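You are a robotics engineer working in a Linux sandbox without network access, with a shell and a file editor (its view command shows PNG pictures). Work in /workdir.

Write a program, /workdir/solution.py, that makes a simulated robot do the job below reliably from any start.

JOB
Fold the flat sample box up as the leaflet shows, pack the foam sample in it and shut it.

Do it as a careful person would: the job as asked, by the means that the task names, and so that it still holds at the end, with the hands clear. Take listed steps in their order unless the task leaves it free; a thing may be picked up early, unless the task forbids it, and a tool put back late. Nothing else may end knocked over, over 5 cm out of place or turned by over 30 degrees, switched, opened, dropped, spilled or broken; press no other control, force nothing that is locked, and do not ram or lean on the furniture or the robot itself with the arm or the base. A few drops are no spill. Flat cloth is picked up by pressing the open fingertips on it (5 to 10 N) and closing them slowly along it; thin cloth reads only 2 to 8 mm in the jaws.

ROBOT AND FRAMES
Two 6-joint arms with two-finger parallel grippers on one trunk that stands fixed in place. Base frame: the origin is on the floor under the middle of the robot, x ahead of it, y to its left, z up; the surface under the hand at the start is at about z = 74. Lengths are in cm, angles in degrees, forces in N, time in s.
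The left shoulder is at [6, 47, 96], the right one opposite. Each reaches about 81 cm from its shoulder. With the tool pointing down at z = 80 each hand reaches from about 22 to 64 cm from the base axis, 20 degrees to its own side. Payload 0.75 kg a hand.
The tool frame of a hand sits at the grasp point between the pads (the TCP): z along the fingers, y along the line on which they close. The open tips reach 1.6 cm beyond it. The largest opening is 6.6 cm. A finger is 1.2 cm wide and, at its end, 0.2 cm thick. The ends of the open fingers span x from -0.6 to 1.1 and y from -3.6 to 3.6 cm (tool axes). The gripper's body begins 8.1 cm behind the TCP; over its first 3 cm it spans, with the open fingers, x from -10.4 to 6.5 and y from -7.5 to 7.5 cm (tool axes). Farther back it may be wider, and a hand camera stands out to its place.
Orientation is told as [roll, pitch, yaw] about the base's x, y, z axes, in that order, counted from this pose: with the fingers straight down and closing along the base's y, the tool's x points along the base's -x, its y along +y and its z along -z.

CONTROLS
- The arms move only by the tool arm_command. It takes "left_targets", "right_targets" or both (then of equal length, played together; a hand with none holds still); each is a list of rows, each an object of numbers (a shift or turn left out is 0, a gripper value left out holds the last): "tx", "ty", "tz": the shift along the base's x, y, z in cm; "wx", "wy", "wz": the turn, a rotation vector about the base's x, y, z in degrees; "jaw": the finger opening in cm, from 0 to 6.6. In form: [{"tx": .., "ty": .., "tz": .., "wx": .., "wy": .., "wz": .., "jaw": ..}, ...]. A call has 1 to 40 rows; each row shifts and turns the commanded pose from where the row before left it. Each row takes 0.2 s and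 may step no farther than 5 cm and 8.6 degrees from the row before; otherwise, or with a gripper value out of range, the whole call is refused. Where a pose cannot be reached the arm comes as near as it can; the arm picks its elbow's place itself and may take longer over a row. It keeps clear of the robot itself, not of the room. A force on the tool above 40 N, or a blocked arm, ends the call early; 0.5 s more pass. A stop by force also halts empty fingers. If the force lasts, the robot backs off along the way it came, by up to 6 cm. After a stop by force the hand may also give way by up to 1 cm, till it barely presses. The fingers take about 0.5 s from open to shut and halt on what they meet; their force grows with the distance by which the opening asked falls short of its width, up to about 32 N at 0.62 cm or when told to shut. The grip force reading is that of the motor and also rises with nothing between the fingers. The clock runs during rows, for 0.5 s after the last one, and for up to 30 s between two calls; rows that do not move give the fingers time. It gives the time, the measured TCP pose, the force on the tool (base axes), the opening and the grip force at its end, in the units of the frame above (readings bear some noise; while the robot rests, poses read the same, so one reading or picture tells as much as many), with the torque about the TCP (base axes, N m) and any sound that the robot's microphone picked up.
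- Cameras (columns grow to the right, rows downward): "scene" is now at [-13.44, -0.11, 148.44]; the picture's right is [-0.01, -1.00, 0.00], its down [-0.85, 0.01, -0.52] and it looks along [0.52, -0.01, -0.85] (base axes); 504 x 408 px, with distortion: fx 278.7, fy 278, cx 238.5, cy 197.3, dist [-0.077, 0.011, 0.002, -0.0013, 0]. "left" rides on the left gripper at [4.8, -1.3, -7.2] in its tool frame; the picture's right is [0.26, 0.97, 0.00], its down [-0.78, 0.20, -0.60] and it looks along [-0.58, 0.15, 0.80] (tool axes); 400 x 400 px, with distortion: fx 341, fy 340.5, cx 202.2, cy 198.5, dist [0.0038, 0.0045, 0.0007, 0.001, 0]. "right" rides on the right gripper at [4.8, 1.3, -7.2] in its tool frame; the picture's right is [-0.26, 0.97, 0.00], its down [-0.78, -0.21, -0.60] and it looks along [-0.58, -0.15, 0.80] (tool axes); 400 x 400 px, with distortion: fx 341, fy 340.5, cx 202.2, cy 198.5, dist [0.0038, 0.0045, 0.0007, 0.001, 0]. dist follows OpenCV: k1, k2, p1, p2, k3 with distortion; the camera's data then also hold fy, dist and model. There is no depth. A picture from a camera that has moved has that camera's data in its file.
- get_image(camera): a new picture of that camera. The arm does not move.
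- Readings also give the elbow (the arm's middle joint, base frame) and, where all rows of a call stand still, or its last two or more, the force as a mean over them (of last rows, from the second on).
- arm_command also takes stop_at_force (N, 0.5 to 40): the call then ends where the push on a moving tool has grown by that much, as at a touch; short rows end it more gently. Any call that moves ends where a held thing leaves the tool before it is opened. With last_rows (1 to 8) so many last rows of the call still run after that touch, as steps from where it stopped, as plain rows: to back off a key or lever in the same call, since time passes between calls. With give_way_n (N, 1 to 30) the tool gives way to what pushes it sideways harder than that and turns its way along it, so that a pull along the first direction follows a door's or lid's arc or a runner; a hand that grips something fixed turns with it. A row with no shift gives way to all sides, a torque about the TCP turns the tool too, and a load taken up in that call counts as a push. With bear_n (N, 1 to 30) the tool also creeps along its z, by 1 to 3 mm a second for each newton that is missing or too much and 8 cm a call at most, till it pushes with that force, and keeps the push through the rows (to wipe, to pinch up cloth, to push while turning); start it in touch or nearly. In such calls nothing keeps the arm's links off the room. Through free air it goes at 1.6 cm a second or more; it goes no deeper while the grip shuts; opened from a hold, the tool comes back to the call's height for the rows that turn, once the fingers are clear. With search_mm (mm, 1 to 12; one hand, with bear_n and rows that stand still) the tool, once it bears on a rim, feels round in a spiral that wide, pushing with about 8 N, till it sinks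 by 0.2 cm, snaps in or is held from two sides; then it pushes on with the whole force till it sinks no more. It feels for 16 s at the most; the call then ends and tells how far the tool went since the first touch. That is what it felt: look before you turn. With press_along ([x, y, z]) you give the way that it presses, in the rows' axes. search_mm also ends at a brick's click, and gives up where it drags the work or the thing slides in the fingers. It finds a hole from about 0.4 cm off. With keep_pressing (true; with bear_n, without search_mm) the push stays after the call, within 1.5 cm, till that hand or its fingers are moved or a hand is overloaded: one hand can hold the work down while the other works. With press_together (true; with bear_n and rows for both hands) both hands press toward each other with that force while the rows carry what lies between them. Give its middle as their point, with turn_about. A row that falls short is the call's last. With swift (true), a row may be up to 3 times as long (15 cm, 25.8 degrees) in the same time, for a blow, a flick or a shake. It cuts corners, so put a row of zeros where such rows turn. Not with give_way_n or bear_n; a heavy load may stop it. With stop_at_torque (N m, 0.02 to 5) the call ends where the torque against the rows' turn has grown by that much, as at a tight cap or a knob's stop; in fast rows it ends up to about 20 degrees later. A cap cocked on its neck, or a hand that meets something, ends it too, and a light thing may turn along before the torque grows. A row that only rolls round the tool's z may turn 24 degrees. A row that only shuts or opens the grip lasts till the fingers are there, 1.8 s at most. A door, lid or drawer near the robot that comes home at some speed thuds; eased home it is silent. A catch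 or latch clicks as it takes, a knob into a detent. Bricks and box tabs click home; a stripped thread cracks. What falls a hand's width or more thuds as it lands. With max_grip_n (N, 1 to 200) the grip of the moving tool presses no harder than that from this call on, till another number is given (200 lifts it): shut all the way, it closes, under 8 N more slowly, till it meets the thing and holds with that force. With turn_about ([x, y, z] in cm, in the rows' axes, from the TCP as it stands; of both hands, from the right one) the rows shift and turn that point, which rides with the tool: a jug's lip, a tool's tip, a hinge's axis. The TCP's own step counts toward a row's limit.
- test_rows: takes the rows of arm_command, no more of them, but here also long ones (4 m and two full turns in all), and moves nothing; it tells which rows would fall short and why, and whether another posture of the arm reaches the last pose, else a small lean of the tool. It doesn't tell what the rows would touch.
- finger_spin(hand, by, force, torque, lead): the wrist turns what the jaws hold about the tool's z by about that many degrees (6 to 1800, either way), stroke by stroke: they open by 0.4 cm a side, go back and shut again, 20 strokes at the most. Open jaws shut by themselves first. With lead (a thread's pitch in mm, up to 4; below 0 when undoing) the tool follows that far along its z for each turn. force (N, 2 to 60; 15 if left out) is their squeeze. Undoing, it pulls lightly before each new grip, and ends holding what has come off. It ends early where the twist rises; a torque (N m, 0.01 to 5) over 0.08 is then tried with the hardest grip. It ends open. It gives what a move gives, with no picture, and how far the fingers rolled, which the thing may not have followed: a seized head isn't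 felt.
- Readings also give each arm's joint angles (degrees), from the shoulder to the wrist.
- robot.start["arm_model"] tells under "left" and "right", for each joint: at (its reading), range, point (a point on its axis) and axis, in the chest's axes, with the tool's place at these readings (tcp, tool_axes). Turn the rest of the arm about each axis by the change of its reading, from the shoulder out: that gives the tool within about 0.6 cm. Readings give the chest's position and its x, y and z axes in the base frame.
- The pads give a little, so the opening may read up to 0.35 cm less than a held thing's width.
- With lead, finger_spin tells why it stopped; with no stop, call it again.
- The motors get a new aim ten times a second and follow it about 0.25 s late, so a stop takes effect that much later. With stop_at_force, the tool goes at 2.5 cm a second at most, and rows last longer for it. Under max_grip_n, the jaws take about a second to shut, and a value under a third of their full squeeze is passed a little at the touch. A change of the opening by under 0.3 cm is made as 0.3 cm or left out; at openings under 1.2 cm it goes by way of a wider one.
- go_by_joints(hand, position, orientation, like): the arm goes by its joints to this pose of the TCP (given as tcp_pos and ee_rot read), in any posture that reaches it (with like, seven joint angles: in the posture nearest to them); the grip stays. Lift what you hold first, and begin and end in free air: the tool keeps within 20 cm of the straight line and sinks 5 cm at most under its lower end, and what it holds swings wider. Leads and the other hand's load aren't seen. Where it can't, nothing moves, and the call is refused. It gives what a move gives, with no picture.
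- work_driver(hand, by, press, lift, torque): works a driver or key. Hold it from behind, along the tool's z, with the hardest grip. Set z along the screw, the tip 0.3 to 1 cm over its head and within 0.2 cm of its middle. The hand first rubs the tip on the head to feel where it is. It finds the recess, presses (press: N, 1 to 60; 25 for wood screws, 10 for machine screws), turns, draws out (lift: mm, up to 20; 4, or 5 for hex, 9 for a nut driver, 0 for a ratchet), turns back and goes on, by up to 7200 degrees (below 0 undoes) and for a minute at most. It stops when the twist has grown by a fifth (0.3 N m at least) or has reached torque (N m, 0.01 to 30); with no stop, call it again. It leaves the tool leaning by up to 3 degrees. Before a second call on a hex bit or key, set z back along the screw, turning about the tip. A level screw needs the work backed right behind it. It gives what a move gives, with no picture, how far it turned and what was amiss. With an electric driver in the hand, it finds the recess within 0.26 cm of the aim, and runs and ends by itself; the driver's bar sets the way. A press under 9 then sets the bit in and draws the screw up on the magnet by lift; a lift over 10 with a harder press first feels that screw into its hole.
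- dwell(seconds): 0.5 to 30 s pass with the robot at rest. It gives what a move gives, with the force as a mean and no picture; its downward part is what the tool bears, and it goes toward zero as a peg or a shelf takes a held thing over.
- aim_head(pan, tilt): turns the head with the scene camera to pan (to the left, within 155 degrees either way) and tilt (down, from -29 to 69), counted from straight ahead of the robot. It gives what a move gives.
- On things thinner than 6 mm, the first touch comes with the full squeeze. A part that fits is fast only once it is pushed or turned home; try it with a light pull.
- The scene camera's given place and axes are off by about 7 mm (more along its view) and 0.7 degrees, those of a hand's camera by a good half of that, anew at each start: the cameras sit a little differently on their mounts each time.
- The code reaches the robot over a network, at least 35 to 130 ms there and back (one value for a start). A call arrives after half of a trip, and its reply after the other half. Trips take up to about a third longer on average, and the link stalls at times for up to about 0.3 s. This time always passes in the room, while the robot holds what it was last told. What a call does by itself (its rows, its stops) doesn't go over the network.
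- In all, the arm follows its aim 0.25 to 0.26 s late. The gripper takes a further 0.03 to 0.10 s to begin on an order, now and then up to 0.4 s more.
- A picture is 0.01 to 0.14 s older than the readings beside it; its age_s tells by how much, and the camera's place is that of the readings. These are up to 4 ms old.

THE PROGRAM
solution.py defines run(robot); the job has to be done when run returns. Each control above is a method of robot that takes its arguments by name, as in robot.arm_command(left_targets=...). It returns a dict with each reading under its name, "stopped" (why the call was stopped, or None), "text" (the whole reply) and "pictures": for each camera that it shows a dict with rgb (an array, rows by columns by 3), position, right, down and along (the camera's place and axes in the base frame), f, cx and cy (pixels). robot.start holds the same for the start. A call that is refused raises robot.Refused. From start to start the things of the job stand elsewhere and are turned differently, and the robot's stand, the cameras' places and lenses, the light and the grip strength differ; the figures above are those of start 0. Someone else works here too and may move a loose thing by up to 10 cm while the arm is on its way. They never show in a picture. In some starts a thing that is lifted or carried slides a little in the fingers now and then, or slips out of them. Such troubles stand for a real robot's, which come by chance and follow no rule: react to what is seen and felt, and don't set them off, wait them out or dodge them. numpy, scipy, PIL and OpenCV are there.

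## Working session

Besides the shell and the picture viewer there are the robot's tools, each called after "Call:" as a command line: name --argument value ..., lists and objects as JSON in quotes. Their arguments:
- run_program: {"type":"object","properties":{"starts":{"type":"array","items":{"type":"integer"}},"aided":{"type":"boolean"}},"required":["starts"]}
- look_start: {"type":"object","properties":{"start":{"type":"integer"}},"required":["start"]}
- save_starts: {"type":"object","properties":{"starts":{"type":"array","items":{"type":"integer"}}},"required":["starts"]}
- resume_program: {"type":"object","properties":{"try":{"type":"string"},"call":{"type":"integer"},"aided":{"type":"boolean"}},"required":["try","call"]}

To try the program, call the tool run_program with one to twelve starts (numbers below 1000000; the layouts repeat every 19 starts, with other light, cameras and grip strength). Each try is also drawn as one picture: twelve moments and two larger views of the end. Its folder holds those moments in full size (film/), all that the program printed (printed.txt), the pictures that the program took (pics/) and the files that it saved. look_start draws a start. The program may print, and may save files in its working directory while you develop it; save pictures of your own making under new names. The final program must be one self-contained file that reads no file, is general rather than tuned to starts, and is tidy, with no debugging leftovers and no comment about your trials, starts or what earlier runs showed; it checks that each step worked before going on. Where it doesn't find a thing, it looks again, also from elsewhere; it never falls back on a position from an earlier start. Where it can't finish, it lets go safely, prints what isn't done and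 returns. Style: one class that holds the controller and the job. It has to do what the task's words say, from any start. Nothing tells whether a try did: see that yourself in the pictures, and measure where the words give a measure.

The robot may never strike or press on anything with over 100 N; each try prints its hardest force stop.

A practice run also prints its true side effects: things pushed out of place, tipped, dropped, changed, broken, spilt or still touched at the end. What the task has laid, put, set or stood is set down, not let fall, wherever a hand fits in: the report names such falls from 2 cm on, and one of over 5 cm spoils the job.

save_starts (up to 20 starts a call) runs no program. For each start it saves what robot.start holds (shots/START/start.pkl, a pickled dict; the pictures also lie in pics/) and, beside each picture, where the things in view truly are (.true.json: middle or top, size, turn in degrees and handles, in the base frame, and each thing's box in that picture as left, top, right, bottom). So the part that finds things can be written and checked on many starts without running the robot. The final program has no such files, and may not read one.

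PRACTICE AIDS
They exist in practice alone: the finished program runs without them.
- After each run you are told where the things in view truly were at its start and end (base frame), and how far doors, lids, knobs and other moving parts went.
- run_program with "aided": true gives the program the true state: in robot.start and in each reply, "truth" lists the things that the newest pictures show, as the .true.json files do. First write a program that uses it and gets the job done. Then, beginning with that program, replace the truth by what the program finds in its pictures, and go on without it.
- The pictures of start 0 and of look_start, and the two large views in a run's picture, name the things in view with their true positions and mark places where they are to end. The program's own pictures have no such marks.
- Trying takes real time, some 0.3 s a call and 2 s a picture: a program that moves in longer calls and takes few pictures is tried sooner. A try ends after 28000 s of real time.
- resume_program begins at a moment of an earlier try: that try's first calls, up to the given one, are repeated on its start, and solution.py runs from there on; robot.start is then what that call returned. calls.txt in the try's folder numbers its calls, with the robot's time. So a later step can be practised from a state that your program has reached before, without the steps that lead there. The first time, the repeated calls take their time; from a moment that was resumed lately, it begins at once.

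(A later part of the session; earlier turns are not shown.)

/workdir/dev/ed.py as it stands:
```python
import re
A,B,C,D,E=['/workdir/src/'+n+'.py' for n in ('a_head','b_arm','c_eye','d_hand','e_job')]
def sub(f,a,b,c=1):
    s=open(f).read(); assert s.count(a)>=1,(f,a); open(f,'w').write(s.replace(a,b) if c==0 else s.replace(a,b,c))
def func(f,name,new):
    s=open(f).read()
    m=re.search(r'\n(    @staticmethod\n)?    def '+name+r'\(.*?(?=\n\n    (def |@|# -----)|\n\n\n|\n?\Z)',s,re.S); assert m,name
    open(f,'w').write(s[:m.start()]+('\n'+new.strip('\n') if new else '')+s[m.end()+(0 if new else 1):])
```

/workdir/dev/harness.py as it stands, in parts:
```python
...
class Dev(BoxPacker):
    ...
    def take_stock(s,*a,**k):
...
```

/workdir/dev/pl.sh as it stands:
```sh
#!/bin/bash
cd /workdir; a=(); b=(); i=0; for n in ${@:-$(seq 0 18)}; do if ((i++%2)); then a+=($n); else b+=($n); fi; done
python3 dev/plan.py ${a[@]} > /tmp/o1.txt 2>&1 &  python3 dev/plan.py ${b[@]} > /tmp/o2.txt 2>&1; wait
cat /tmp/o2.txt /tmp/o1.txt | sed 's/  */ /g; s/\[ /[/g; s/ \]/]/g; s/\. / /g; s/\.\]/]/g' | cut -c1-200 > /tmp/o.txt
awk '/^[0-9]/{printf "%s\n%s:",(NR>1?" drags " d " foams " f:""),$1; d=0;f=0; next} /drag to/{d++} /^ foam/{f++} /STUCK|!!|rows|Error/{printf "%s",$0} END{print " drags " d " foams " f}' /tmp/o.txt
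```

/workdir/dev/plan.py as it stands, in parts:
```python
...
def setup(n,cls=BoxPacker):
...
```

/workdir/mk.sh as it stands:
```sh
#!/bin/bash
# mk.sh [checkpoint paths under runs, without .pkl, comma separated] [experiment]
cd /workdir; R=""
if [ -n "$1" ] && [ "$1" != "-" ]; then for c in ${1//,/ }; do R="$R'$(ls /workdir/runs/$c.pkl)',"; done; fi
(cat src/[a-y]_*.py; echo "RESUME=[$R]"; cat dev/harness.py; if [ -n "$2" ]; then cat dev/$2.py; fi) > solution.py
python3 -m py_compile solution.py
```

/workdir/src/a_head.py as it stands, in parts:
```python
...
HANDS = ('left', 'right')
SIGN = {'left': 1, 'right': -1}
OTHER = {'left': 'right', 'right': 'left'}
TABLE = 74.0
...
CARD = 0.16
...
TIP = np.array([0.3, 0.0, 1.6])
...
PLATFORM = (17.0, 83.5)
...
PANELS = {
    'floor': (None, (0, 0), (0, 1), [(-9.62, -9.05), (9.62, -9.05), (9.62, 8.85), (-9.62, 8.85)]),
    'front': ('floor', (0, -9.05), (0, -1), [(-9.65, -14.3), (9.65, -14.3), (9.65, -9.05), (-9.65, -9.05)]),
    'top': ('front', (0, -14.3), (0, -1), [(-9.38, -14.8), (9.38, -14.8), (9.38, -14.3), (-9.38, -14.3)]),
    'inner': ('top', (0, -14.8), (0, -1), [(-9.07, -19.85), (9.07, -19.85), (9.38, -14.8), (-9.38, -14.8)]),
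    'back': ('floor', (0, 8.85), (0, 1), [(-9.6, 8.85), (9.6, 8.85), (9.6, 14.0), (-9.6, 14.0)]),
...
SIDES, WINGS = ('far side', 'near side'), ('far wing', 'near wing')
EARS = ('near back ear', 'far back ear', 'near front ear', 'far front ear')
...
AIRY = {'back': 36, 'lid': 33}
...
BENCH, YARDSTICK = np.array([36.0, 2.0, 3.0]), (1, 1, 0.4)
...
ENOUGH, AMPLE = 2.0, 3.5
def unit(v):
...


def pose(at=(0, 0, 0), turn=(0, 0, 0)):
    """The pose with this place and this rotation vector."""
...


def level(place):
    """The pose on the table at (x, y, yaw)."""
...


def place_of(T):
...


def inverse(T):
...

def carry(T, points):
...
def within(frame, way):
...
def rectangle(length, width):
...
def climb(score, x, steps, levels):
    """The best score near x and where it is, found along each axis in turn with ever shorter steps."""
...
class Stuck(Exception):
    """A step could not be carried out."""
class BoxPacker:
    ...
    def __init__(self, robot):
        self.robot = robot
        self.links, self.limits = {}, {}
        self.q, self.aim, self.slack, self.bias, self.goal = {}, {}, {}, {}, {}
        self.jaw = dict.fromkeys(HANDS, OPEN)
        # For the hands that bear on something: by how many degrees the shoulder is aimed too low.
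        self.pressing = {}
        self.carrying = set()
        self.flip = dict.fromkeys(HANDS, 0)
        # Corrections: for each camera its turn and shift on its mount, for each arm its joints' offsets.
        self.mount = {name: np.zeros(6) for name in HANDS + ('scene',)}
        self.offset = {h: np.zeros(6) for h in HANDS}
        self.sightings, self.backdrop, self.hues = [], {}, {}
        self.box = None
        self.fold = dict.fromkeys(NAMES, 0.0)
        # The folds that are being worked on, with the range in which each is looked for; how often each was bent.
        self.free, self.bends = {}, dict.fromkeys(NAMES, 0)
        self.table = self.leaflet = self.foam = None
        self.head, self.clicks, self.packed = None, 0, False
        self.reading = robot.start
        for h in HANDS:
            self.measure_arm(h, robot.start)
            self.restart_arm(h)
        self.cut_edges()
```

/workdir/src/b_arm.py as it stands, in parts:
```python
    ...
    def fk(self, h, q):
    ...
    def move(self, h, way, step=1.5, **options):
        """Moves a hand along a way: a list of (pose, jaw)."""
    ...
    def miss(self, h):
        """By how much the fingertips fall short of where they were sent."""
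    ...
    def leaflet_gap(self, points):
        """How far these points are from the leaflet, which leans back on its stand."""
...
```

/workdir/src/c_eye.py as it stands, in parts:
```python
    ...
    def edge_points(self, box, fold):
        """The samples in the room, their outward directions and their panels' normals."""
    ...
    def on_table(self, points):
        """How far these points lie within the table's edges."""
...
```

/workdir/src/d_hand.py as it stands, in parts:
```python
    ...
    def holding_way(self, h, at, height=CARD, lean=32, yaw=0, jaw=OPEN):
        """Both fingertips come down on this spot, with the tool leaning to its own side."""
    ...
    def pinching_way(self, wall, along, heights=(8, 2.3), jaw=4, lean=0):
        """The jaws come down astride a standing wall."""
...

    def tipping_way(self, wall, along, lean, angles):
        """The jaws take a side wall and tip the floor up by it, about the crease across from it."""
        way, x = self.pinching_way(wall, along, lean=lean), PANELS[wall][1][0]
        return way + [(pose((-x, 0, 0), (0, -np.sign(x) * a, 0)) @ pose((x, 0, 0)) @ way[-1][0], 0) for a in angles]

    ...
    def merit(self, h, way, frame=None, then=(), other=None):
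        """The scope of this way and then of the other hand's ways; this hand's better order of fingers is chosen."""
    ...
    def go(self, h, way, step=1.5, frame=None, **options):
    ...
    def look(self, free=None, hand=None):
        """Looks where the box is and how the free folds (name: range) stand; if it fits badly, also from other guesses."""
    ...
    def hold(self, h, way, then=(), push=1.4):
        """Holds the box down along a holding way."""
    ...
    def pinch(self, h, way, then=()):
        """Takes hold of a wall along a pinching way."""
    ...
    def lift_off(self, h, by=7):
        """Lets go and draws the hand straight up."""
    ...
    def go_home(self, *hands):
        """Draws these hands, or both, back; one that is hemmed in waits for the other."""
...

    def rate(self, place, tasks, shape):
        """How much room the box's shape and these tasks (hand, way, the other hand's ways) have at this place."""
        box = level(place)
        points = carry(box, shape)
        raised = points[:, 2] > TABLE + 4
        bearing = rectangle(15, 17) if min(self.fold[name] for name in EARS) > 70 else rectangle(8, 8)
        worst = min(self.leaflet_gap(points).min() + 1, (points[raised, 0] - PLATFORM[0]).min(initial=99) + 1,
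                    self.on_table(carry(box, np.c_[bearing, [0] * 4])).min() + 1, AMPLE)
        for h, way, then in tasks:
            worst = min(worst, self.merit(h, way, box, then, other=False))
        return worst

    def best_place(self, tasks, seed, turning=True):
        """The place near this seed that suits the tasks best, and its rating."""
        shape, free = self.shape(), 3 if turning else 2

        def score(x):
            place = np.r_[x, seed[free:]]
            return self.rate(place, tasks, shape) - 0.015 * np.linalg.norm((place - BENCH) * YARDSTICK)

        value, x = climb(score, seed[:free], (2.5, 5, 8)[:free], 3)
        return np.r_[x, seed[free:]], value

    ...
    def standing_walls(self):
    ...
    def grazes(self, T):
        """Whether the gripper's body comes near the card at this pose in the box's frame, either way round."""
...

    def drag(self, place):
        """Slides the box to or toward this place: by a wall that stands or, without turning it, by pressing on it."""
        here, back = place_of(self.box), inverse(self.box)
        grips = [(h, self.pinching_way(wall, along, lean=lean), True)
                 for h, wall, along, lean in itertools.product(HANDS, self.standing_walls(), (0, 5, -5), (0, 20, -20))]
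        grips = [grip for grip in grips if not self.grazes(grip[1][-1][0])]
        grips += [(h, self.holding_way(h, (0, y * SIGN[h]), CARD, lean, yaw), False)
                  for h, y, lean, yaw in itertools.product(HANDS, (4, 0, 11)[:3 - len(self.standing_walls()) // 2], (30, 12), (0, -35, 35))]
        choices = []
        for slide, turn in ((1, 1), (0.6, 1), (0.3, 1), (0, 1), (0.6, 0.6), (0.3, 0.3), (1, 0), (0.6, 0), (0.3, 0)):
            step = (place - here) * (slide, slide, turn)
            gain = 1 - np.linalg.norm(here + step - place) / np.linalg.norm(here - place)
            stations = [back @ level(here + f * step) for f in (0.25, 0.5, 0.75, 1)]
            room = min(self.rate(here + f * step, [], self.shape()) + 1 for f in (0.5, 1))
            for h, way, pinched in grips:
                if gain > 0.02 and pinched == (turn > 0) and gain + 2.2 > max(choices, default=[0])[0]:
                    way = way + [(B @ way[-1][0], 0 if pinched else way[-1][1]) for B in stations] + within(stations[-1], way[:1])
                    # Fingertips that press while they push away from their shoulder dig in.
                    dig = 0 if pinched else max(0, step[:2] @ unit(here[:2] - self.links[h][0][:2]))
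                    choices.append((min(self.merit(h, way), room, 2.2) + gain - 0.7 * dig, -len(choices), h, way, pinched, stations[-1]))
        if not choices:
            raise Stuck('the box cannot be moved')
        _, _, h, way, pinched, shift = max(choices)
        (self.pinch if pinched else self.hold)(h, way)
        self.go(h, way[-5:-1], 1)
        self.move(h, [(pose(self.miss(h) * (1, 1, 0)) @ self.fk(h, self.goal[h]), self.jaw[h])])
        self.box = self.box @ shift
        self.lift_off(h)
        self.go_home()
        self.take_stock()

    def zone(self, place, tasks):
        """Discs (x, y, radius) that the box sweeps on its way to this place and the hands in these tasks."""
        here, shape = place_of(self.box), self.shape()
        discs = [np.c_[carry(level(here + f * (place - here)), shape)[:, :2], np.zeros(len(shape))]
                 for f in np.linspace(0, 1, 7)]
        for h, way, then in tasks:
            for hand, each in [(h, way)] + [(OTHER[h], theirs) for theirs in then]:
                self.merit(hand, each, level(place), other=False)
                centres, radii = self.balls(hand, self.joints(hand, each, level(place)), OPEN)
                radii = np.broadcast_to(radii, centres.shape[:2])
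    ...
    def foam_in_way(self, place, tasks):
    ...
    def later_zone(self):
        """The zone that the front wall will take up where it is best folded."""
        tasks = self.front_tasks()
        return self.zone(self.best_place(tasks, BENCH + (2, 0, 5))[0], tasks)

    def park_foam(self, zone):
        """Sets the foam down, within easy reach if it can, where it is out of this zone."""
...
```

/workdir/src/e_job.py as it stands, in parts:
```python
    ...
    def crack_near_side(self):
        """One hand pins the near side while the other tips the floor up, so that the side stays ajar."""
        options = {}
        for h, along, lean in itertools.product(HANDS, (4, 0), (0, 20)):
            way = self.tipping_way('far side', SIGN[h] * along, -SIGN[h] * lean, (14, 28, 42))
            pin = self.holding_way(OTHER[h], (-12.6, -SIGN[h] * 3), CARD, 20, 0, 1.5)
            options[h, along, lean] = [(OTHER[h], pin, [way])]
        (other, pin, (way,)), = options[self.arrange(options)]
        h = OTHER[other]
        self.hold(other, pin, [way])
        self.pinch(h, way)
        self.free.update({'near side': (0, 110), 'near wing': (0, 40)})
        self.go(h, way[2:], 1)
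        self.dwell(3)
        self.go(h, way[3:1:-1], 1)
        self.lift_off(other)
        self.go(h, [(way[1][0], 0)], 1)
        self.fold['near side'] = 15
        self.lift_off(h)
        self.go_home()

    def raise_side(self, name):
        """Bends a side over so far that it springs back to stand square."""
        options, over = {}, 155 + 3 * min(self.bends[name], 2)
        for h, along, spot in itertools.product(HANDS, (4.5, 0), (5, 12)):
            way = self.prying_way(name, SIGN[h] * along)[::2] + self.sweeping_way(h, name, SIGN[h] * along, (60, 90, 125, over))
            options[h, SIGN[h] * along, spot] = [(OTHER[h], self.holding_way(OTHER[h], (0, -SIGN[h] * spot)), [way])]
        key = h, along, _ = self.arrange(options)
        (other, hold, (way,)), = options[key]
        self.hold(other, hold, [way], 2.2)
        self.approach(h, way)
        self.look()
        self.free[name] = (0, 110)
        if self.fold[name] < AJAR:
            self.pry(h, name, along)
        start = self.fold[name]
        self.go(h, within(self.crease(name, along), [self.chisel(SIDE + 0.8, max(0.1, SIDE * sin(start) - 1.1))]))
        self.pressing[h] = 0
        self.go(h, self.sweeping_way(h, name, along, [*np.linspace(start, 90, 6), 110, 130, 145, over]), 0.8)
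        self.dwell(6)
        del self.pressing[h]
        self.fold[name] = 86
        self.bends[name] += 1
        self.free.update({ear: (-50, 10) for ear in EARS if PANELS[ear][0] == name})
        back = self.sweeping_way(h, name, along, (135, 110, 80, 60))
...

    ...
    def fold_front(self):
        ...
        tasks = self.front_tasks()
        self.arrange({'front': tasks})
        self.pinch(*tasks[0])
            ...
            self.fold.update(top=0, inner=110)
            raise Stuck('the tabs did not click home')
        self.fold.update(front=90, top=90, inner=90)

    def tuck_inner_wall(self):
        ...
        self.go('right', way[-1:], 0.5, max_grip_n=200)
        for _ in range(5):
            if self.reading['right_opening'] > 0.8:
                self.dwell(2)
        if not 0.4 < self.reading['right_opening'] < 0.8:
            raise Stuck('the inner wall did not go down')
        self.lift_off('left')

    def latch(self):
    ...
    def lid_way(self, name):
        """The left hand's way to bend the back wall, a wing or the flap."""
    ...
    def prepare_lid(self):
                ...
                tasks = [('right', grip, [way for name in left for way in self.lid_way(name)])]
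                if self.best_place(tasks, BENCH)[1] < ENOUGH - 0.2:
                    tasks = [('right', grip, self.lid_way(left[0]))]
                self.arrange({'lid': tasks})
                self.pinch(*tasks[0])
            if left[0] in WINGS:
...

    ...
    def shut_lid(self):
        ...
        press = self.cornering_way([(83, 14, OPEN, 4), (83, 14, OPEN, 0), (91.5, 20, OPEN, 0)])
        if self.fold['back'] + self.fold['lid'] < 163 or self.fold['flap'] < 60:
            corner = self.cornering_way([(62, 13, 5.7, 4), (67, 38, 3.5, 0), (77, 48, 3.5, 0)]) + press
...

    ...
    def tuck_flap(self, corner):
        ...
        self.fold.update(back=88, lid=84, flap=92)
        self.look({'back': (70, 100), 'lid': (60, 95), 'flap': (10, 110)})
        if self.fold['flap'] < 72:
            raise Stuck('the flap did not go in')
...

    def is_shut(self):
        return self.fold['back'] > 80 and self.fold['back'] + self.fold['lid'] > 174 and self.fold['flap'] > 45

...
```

View /tmp/a.png

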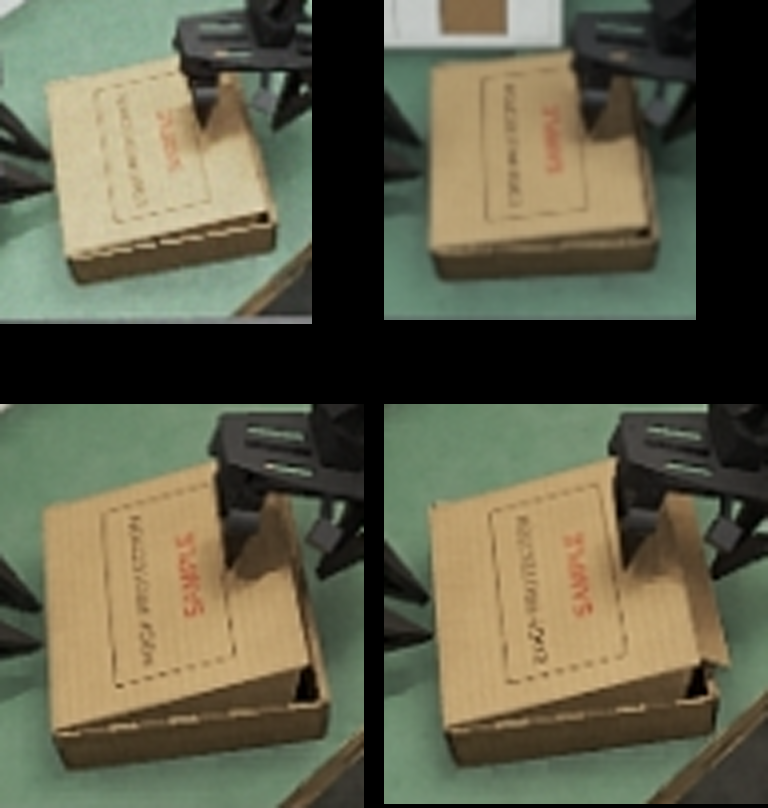

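```bash
cd /workdir; cat > /tmp/e.py <<'EOF'
exec(open('/workdir/dev/ed.py').read())
func(D,'shape','''
    def shape(self, folds=None, tipped=np.eye(4)):
        """Points on the card in the box's frame, as it is or with these folds or tipped."""
        return self.edge_points(tipped, {**self.fold, **(folds or {})})[0][::3]
''')
func(D,'rate','''
    def rate(self, place, tasks, shape):
        """How much room the box's shape and these tasks (hand, way, the other hand's ways) have at this place."""
        box = level(place)
        points = carry(box, shape)
        raised = (points[:, 2] > TABLE + 1.8) & (points[:, 2] < PLATFORM[1] + 1)
        bearing = rectangle(15, 17) if min(self.fold[name] for name in EARS) > 70 else rectangle(8, 8)
        worst = min(self.leaflet_gap(points).min() + 1, (points[raised, 0] - PLATFORM[0]).min(initial=99) + 1,
                    self.on_table(carry(box, np.c_[bearing, [0] * 4])).min() + 1, AMPLE)
        for h, way, then in tasks:
            worst = min(worst, self.merit(h, way, box, then, other=False))
        return worst

    def shun(self, place):
        """How much less this place is liked for what went wrong near it."""
        return sum(max(0, 1 - np.linalg.norm((place - other) * YARDSTICK) / 6) for other in self.mishaps)
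''')
func(D,'best_place','''
    def best_place(self, tasks, seed, shape, turning=True):
        """The place near this seed that suits the tasks best, and its rating."""
        free = 3 if turning else 2

        def score(x):
            place = np.r_[x, seed[free:]]
            return self.rate(place, tasks, shape) - self.shun(place) - 0.015 * np.linalg.norm((place - BENCH) * YARDSTICK)

        value, x = climb(score, seed[:free], (2.5, 5, 8)[:free], 3)
        return np.r_[x, seed[free:]], value
''')
func(D,'arrange','''
    def arrange(self, options, *swept):
        """Brings the box where one of these options (key: tasks) and the shapes that it sweeps have room.

        Clears the foam out of the way and gives that option's key.
        """
        for _ in range(8):
            here, shape, turning = place_of(self.box), np.concatenate([self.shape(), *swept]), bool(self.standing_walls())
            ratings = {key: self.rate(here, tasks, shape) for key, tasks in options.items()}
            key, place = max(ratings, key=ratings.get), here
            if ratings[key] - self.shun(here) < ENOUGH:
                seeds = [here, *itertools.product((30, 35, 40), (-9, 0, 9), (0, 15, 35) if turning else here[2:])]
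                starts = sorted(itertools.product(options, seeds), key=lambda s: -self.rate(s[1], options[s[0]], shape))
                best = ratings[key] - self.shun(here) + 0.4
                for i, (option, seed) in enumerate(starts[:14]):
                    if i >= 3 and best > ENOUGH - 0.2:
                        break
                    found, value = self.best_place(options[option], seed, shape, turning)
                    if value > best:
                        best, key, place = value, option, found
            if self.foam_in_way(place, options[key]):
                self.park_foam(np.r_[self.zone(place, options[key]), self.later_zone()])
            elif place is not here:
                self.drag(place)
            elif ratings[key] > 0.3:
                return key
            else:
                break
        raise Stuck('there is no room to work')
''')
sub(D,"self.best_place(tasks, BENCH + (2, 0, 5))[0]","self.best_place(tasks, BENCH + (2, 0, 5), self.shape())[0]")
func(D,'drag','''
    def drag(self, place):
        """Slides the box to or toward this place: by a wall that stands or, without turning it, by pressing on it."""
        here, back, walls = place_of(self.box), inverse(self.box), self.standing_walls()
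        grips = {(h, wall, along, lean): self.pinching_way(wall, along, lean=lean)
                 for h, wall, along, lean in itertools.product(HANDS, walls, (0, 5, -5), (0, 20, -20))}
        grips = {key: way for key, way in grips.items() if not self.grazes(way[-1][0])}
        for h, y, lean, yaw in itertools.product(HANDS, (4, 0) if walls else (4, 11, 0), (30, 12, -15), (0, -35, 35)):
            grips[h, 'floor', y, lean, yaw] = self.holding_way(h, (0, y * SIGN[h]), CARD, lean, yaw)
        choices = []
        for slide, turn in ((1, 1), (0.6, 1), (0.3, 1), (0, 1), (0.6, 0.6), (0.3, 0.3), (1, 0), (0.6, 0), (0.3, 0)):
            step = (place - here) * (slide, slide, turn)
            gain = 1 - np.linalg.norm(here + step - place) / np.linalg.norm(here - place)
            stations = [back @ level(here + f * step) for f in (0.25, 0.5, 0.75, 1)]
            room = min(self.rate(here + f * step, [], self.shape()) + 1 for f in (0.5, 1))
            for key, way in grips.items():
                h, pinched = key[0], key[1] in walls
                if gain < 0.02 or pinched != (turn > 0):
                    continue
                worth = gain - 1.5 * self.bad_grips.count(key)
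                if not pinched:
                    # Fingertips that press dig in unless they trail, the more so as they go away from their shoulder.
                    ahead = (self.box @ way[-1][0])[:2, 2] + 0.4 * unit(here[:2] - self.links[h][0][:2])
                    worth -= 3 * max(0, unit(step[:2]) @ ahead)
                if worth + 2.2 > max(choices, default=[-np.inf])[0]:
                    way = way + [(B @ way[-1][0], 0 if pinched else way[-1][1]) for B in stations] + within(stations[-1], way[:1])
                    choices.append((min(self.merit(h, way), room, 2.2) + worth, -len(choices), key, way, stations[-1]))
        if not choices:
            raise Stuck('the box cannot be moved')
        _, _, key, way, shift = max(choices)
        h, start, aim = key[0], self.box, self.box @ shift
        if key[1] in walls:
            self.pinch(h, way)
        else:
            self.hold(h, way, push=0.8)
        self.bad_grips.append(key)
        self.go(h, way[-5:-1], 1)
        self.move(h, [(pose(self.miss(h) * (1, 1, 0)) @ self.fk(h, self.goal[h]), self.jaw[h])])
        self.box = aim
        self.lift_off(h)
        self.go_home()
        self.take_stock()
        if np.linalg.norm((self.box - aim)[:2, 3]) < 1 + np.linalg.norm((start - aim)[:2, 3]) / 2:
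            self.bad_grips.pop()
''')
sub(A,"""        self.table = self.leaflet = self.foam = None
""","""        self.table = self.leaflet = self.foam = None
        # Where the box lay when the present step went wrong, and the grips by which it would not slide.
        self.mishaps, self.bad_grips = [], []
""")
sub(E,"""            for _ in range(5):
                try:
                    step()
                    break
                except Stuck as trouble:
                    print(f'While {name}: {trouble}.')
""","""            self.mishaps = []
            for _ in range(6):
                try:
                    step()
                    break
                except Stuck as trouble:
                    print(f'While {name}: {trouble}.')
                    self.mishaps += [] if self.box is None else [place_of(self.box)]
""")
func(D,'tipping_way','''
    @staticmethod
    def tipped(wall, angle):
        """The box tipped up by this side wall, about the crease across from it."""
        x = PANELS[wall][1][0]
        return pose((-x, 0, 0), (0, -np.sign(x) * angle, 0)) @ pose((x, 0, 0))

    def tipping_way(self, wall, along, lean, angles):
        """The jaws take a side wall and tip the floor up by it."""
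        way = self.pinching_way(wall, along, lean=lean)
        return way + [(self.tipped(wall, a) @ way[-1][0], 0) for a in angles]
''')
sub(E,"= options[self.arrange(options)]","= options[self.arrange(options, self.shape(tipped=self.tipped('far side', 42)))]")
sub(E,"key = h, along, _ = self.arrange(options)","key = h, along, _ = self.arrange(options, self.shape({name: 25}))")
sub(E,"self.arrange({'front': tasks})","self.arrange({'front': tasks})")
sub(E,"""                if self.best_place(tasks, BENCH)[1] < ENOUGH - 0.2:
                    tasks = [('right', grip, self.lid_way(left[0]))]
                self.arrange({'lid': tasks})
""","""                low = self.shape({'back': 10, 'lid': 0} if left[0] == 'back' else {'back': 20, 'lid': 2} if 'flap' in left[0] else AIRY)
                if self.best_place(tasks, BENCH, low)[1] < ENOUGH - 0.2:
                    tasks = [('right', grip, self.lid_way(left[0]))]
                self.arrange({'lid': tasks}, low)
""")
sub(E,"""            raise Stuck('the tabs did not click home')
        self.fold.update(front=90, top=90, inner=90)""","""            raise Stuck('the tabs did not click home')
        self.fold.update(dict.fromkeys(('front', 'top', 'inner', *SIDES, *EARS[2:]), 90))""")
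sub(E,"""        self.look({'back': (70, 100), 'lid': (60, 95), 'flap': (10, 110)})
        if self.fold['flap'] < 72:""","""        self.look({'back': (70, 100), 'lid': (60, 95)})
        if self.fold['back'] + self.fold['lid'] < 168:""")
sub(E," > 174 and self.fold['flap'] > 45"," > 174")
sub(E,"""< 163 or self.fold['flap'] < 60:""","""< 168:""")
EOF
python3 /tmp/e.py; ./mk.sh -; time dev/pl.sh; grep -E "^[0-9]|\('(left|right)', [04], (0|20)\)|rate [01]\.|rate -" /tmp/o.txt | cut -c1-90
```

```text
0: rows 3079 drags 8 foams 3
2: rows 2890 drags 7 foams 2
4: rows 2707 drags 5 foams 2
6: rows 3039 drags 7 foams 3
8: rows 3239 drags 8 foams 4
10: rows 2631 drags 5 foams 2
12: rows 3276 drags 10 foams 2
14: rows 2773 drags 7 foams 2
16: rows 3019 drags 8 foams 2
18: rows 2783 drags 6 foams 2
1: rows 2784 drags 6 foams 2
3: rows 3223 drags 10 foams 3
5: rows 3398 drags 8 foams 5
7: rows 2623 drags 5 foams 2
9: rows 2919 drags 7 foams 2
11: rows 2655 drags 5 foams 2
13: rows 2810 drags 6 foams 2
15: rows 2730 drags 6 foams 2
17: rows 2696 drags 5 foams 2
0 [31.4 1.5 -12] table [44.5 8 0] leaflet [52.2 9.1 -2] foam [34.4 -22.8 118]
 arranged ('left', 4, 20) [38.1 2.2 13] rate 1.5 4s
2 [30.5 9.8 8] table [47.5 16 0] leaflet [54.1 20.2 -3] foam [43.5 -16.6 -27]
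 arranged ('left', 4, 20) [38.8 1.5 19] rate 3.5 4s
4 [36.2 4.1 10] table [53.5 4.5 0] leaflet [61 7 -2.5] foam [36.8 -24.4 47]
 arranged ('left', 4, 20) [40 2.5 11] rate 3.5 1s
6 [27.3 14.5 10] table [43.5 22 0] leaflet [50.5 25.1 -4] foam [35.4 -12.2 -176]
 arranged ('left', 4, 20) [36.9 2.2 19] rate 1.5 5s
8 [35.4 11.3 61] table [43 24.5 42.5] leaflet [54.3 26.7 46] foam [56.3 -8.9 170]
 arranged ('left', 4, 20) [46.9 0 28] rate 3.5 1s
10 [32.6 22.8 12] table [48.5 25.5 0] leaflet [57.7 20.3 3] foam [39.5 -5.1 98]
 arranged ('left', 4, 20) [40 2.5 11] rate 3.5 1s
12 [29.6 12.5 -10] table [42.5 22 -1] leaflet [51.3 12.8 2] foam [33.2 -11.8 -87]
 arranged ('left', 4, 20) [37.5 -0.2 19] rate 2.4 1s
14 [39.9 11.2 6] table [48.5 23 0.5] leaflet [55.9 31.6 -2] foam [37.8 -12 -169]
 arranged ('left', 4, 0) [38.8 1.5 17] rate 3.5 1s
16 [26.9 8 30] table [45.5 14.5 3.5] leaflet [51 19.9 0] foam [38.3 -15.2 40]
 arranged ('left', 4, 20) [37.5 2.5 19] rate 2.3 2s
18 [46.6 9 2] table [48.5 10.5 -4] leaflet [63.5 2 5] foam [50 -20.4 99]
 arranged ('left', 4, 20) [40 2.5 11] rate 3.5 1s
1 [40.9 18.4 31] table [53 18 2] leaflet [61.2 26.7 2] foam [46 -14 -79]
 arranged ('left', 4, 20) [40 2.5 11] rate 3.5 1s
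3 [32.1 6.4 14] table [43 14 0] leaflet [50.2 8.6 -2] foam [33.4 -19.2 -160]
 arranged ('left', 4, 20) [37.5 -3.8 14] rate 0.5 6s
 arranged front [36.2 1.5 2] rate 1.1 6s
5 [32 28.4 -6] table [45 27 -1] leaflet [51.7 32 -5] foam [38.2 -4.1 107]
 arranged ('left', 4, 20) [38.8 -6.5 17] rate 3.5 5s
7 [34.3 19 17] table [46.5 25 3] leaflet [55.5 31.7 7] foam [37.7 -7.3 -173]
 arranged ('left', 4, 20) [40 2.5 11] rate 3.5 1s
9 [35.4 13.5 2] table [50.5 12.5 -1] leaflet [54.9 18.3 3] foam [39.8 -20 -135]
 arranged ('left', 4, 20) [39.4 2.5 15] rate 3.5 1s
11 [45.9 21.3 2] table [55.5 24.5 -1] leaflet [65.5 23.5 2] foam [44 -7.2 -152]
 arranged ('left', 4, 20) [40 2.5 11] rate 3.5 1s
13 [40.2 16.4 -3] table [52.5 16 -1] leaflet [60 11 -3] foam [46 -15.2 17]
 arranged ('left', 4, 20) [40 2.5 11] rate 3.5 2s
15 [35.2 24.2 -8] table [46 20.5 -1] leaflet [55.5 25 1] foam [35.6 -9.3 -56]
 arranged ('left', 4, 0) [39.4 2.5 15] rate 3.5 1s
17 [35.8 1.5 15] table [49 12 0.5] leaflet [55.8 15.8 5] foam [33.1 -18.4 -139]
 arranged ('left', 4, 0) [39.4 2.5 15] rate 3.5 1s
real	3m6.923s
user	5m25.099s
sys	0m0.900s
```

```bash
cd /workdir; cat > /tmp/e.py <<'EOF'
exec(open('/workdir/dev/ed.py').read())
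func(D,'tipping_way','''
    def tipping_way(self, wall, along, lean, angles, slant=0):
        """The jaws take a side wall, slanting it in by so much to gain room, and tip the floor up by it."""
        way = self.pinching_way(wall, along, jaw=4 + slant / 10, lean=lean)
        return (within(self.tipped(SIDES[wall == SIDES[0]], -slant), way)
                + [(self.tipped(wall, a) @ way[-1][0], 0) for a in angles])
''')
sub(E,"""        for h, along, lean in itertools.product(HANDS, (4, 0), (0, 20)):
            way = self.tipping_way('far side', SIGN[h] * along, -SIGN[h] * lean, (14, 28, 42))
""","""        for slant, h, along, lean in itertools.product((0, 14), HANDS, (4, 0), (0, 20)):
            way = self.tipping_way('far side', SIGN[h] * along, -SIGN[h] * lean, (14, 28, 42), slant)
""")
sub(E,"options[h, along, lean] = [(OTHER[h], pin","options[h, along, lean, slant] = [(OTHER[h], pin")
sub(E,"""        self.go(h, [(way[1][0], 0)], 1)
        self.fold['near side'] = 15
        self.lift_off(h)
""","""        self.go(h, [(way[1][0], 0)], 1)
        self.fold.update({'near side': 15, 'near wing': 10})
        self.go(h, way[1::-1])
""")
EOF
python3 /tmp/e.py; ./mk.sh -; cat > /tmp/q.py <<'EOF'
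__name__='x'
exec(open('/workdir/dev/plan.py').read())
b=setup(3,Sim); b.fold['far side']=86
for T,j in b.tipping_way('far side',4,-20,(14,42),14): print(carry(T,TIP),T[:3,2].round(2),j)
EOF
python3 /tmp/q.py; time dev/pl.sh 0 3 6 12; grep -E "^[0-9]|\('(left|right)', [04], (0|20), |rate [01]\.|rate -" /tmp/o.txt | cut -c1-90
```

```text
[7.8 4.  7.8] [ 0.2 -0.3 -0.9] 5.4
[9.2 4.  2.3] [ 0.2 -0.3 -0.9] 5.4
[8.6 4.  6.9] [ 0.2 -0.3 -0.9] 0
[ 3.3  4.  14.7] [ 0.6 -0.3 -0.7] 0

0: rows 3306 drags 10 foams 3
6: rows 3053 drags 7 foams 3
3: rows 3418 drags 11 foams 4
12: rows 3122 drags 8 foams 2
0 [31.4 1.5 -12] table [44.5 8 0] leaflet [52.2 9.1 -2] foam [34.4 -22.8 118]
 arranged ('left', 4, 20, 14) [38.8 -9 15] rate 2.8 5s
6 [27.3 14.5 10] table [43.5 22 0] leaflet [50.5 25.1 -4] foam [35.4 -12.2 -176]
 arranged ('left', 4, 20, 14) [38.8 -11.5 20] rate 3.5 9s
3 [32.1 6.4 14] table [43 14 0] leaflet [50.2 8.6 -2] foam [33.4 -19.2 -160]
 arranged ('left', 4, 20, 14) [37.5 -9 17] rate 1.8 8s
 arranged front [36.2 1.5 2] rate 1.1 4s
 arranged lid [35 5.2 15] rate 1.9 1s
12 [29.6 12.5 -10] table [42.5 22 -1] leaflet [51.3 12.8 2] foam [33.2 -11.8 -87]
 arranged ('left', 4, 20, 14) [38.8 -11.2 19] rate 3.4 2s
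real	0m46.929s
user	1m29.474s
sys	0m0.308s
```

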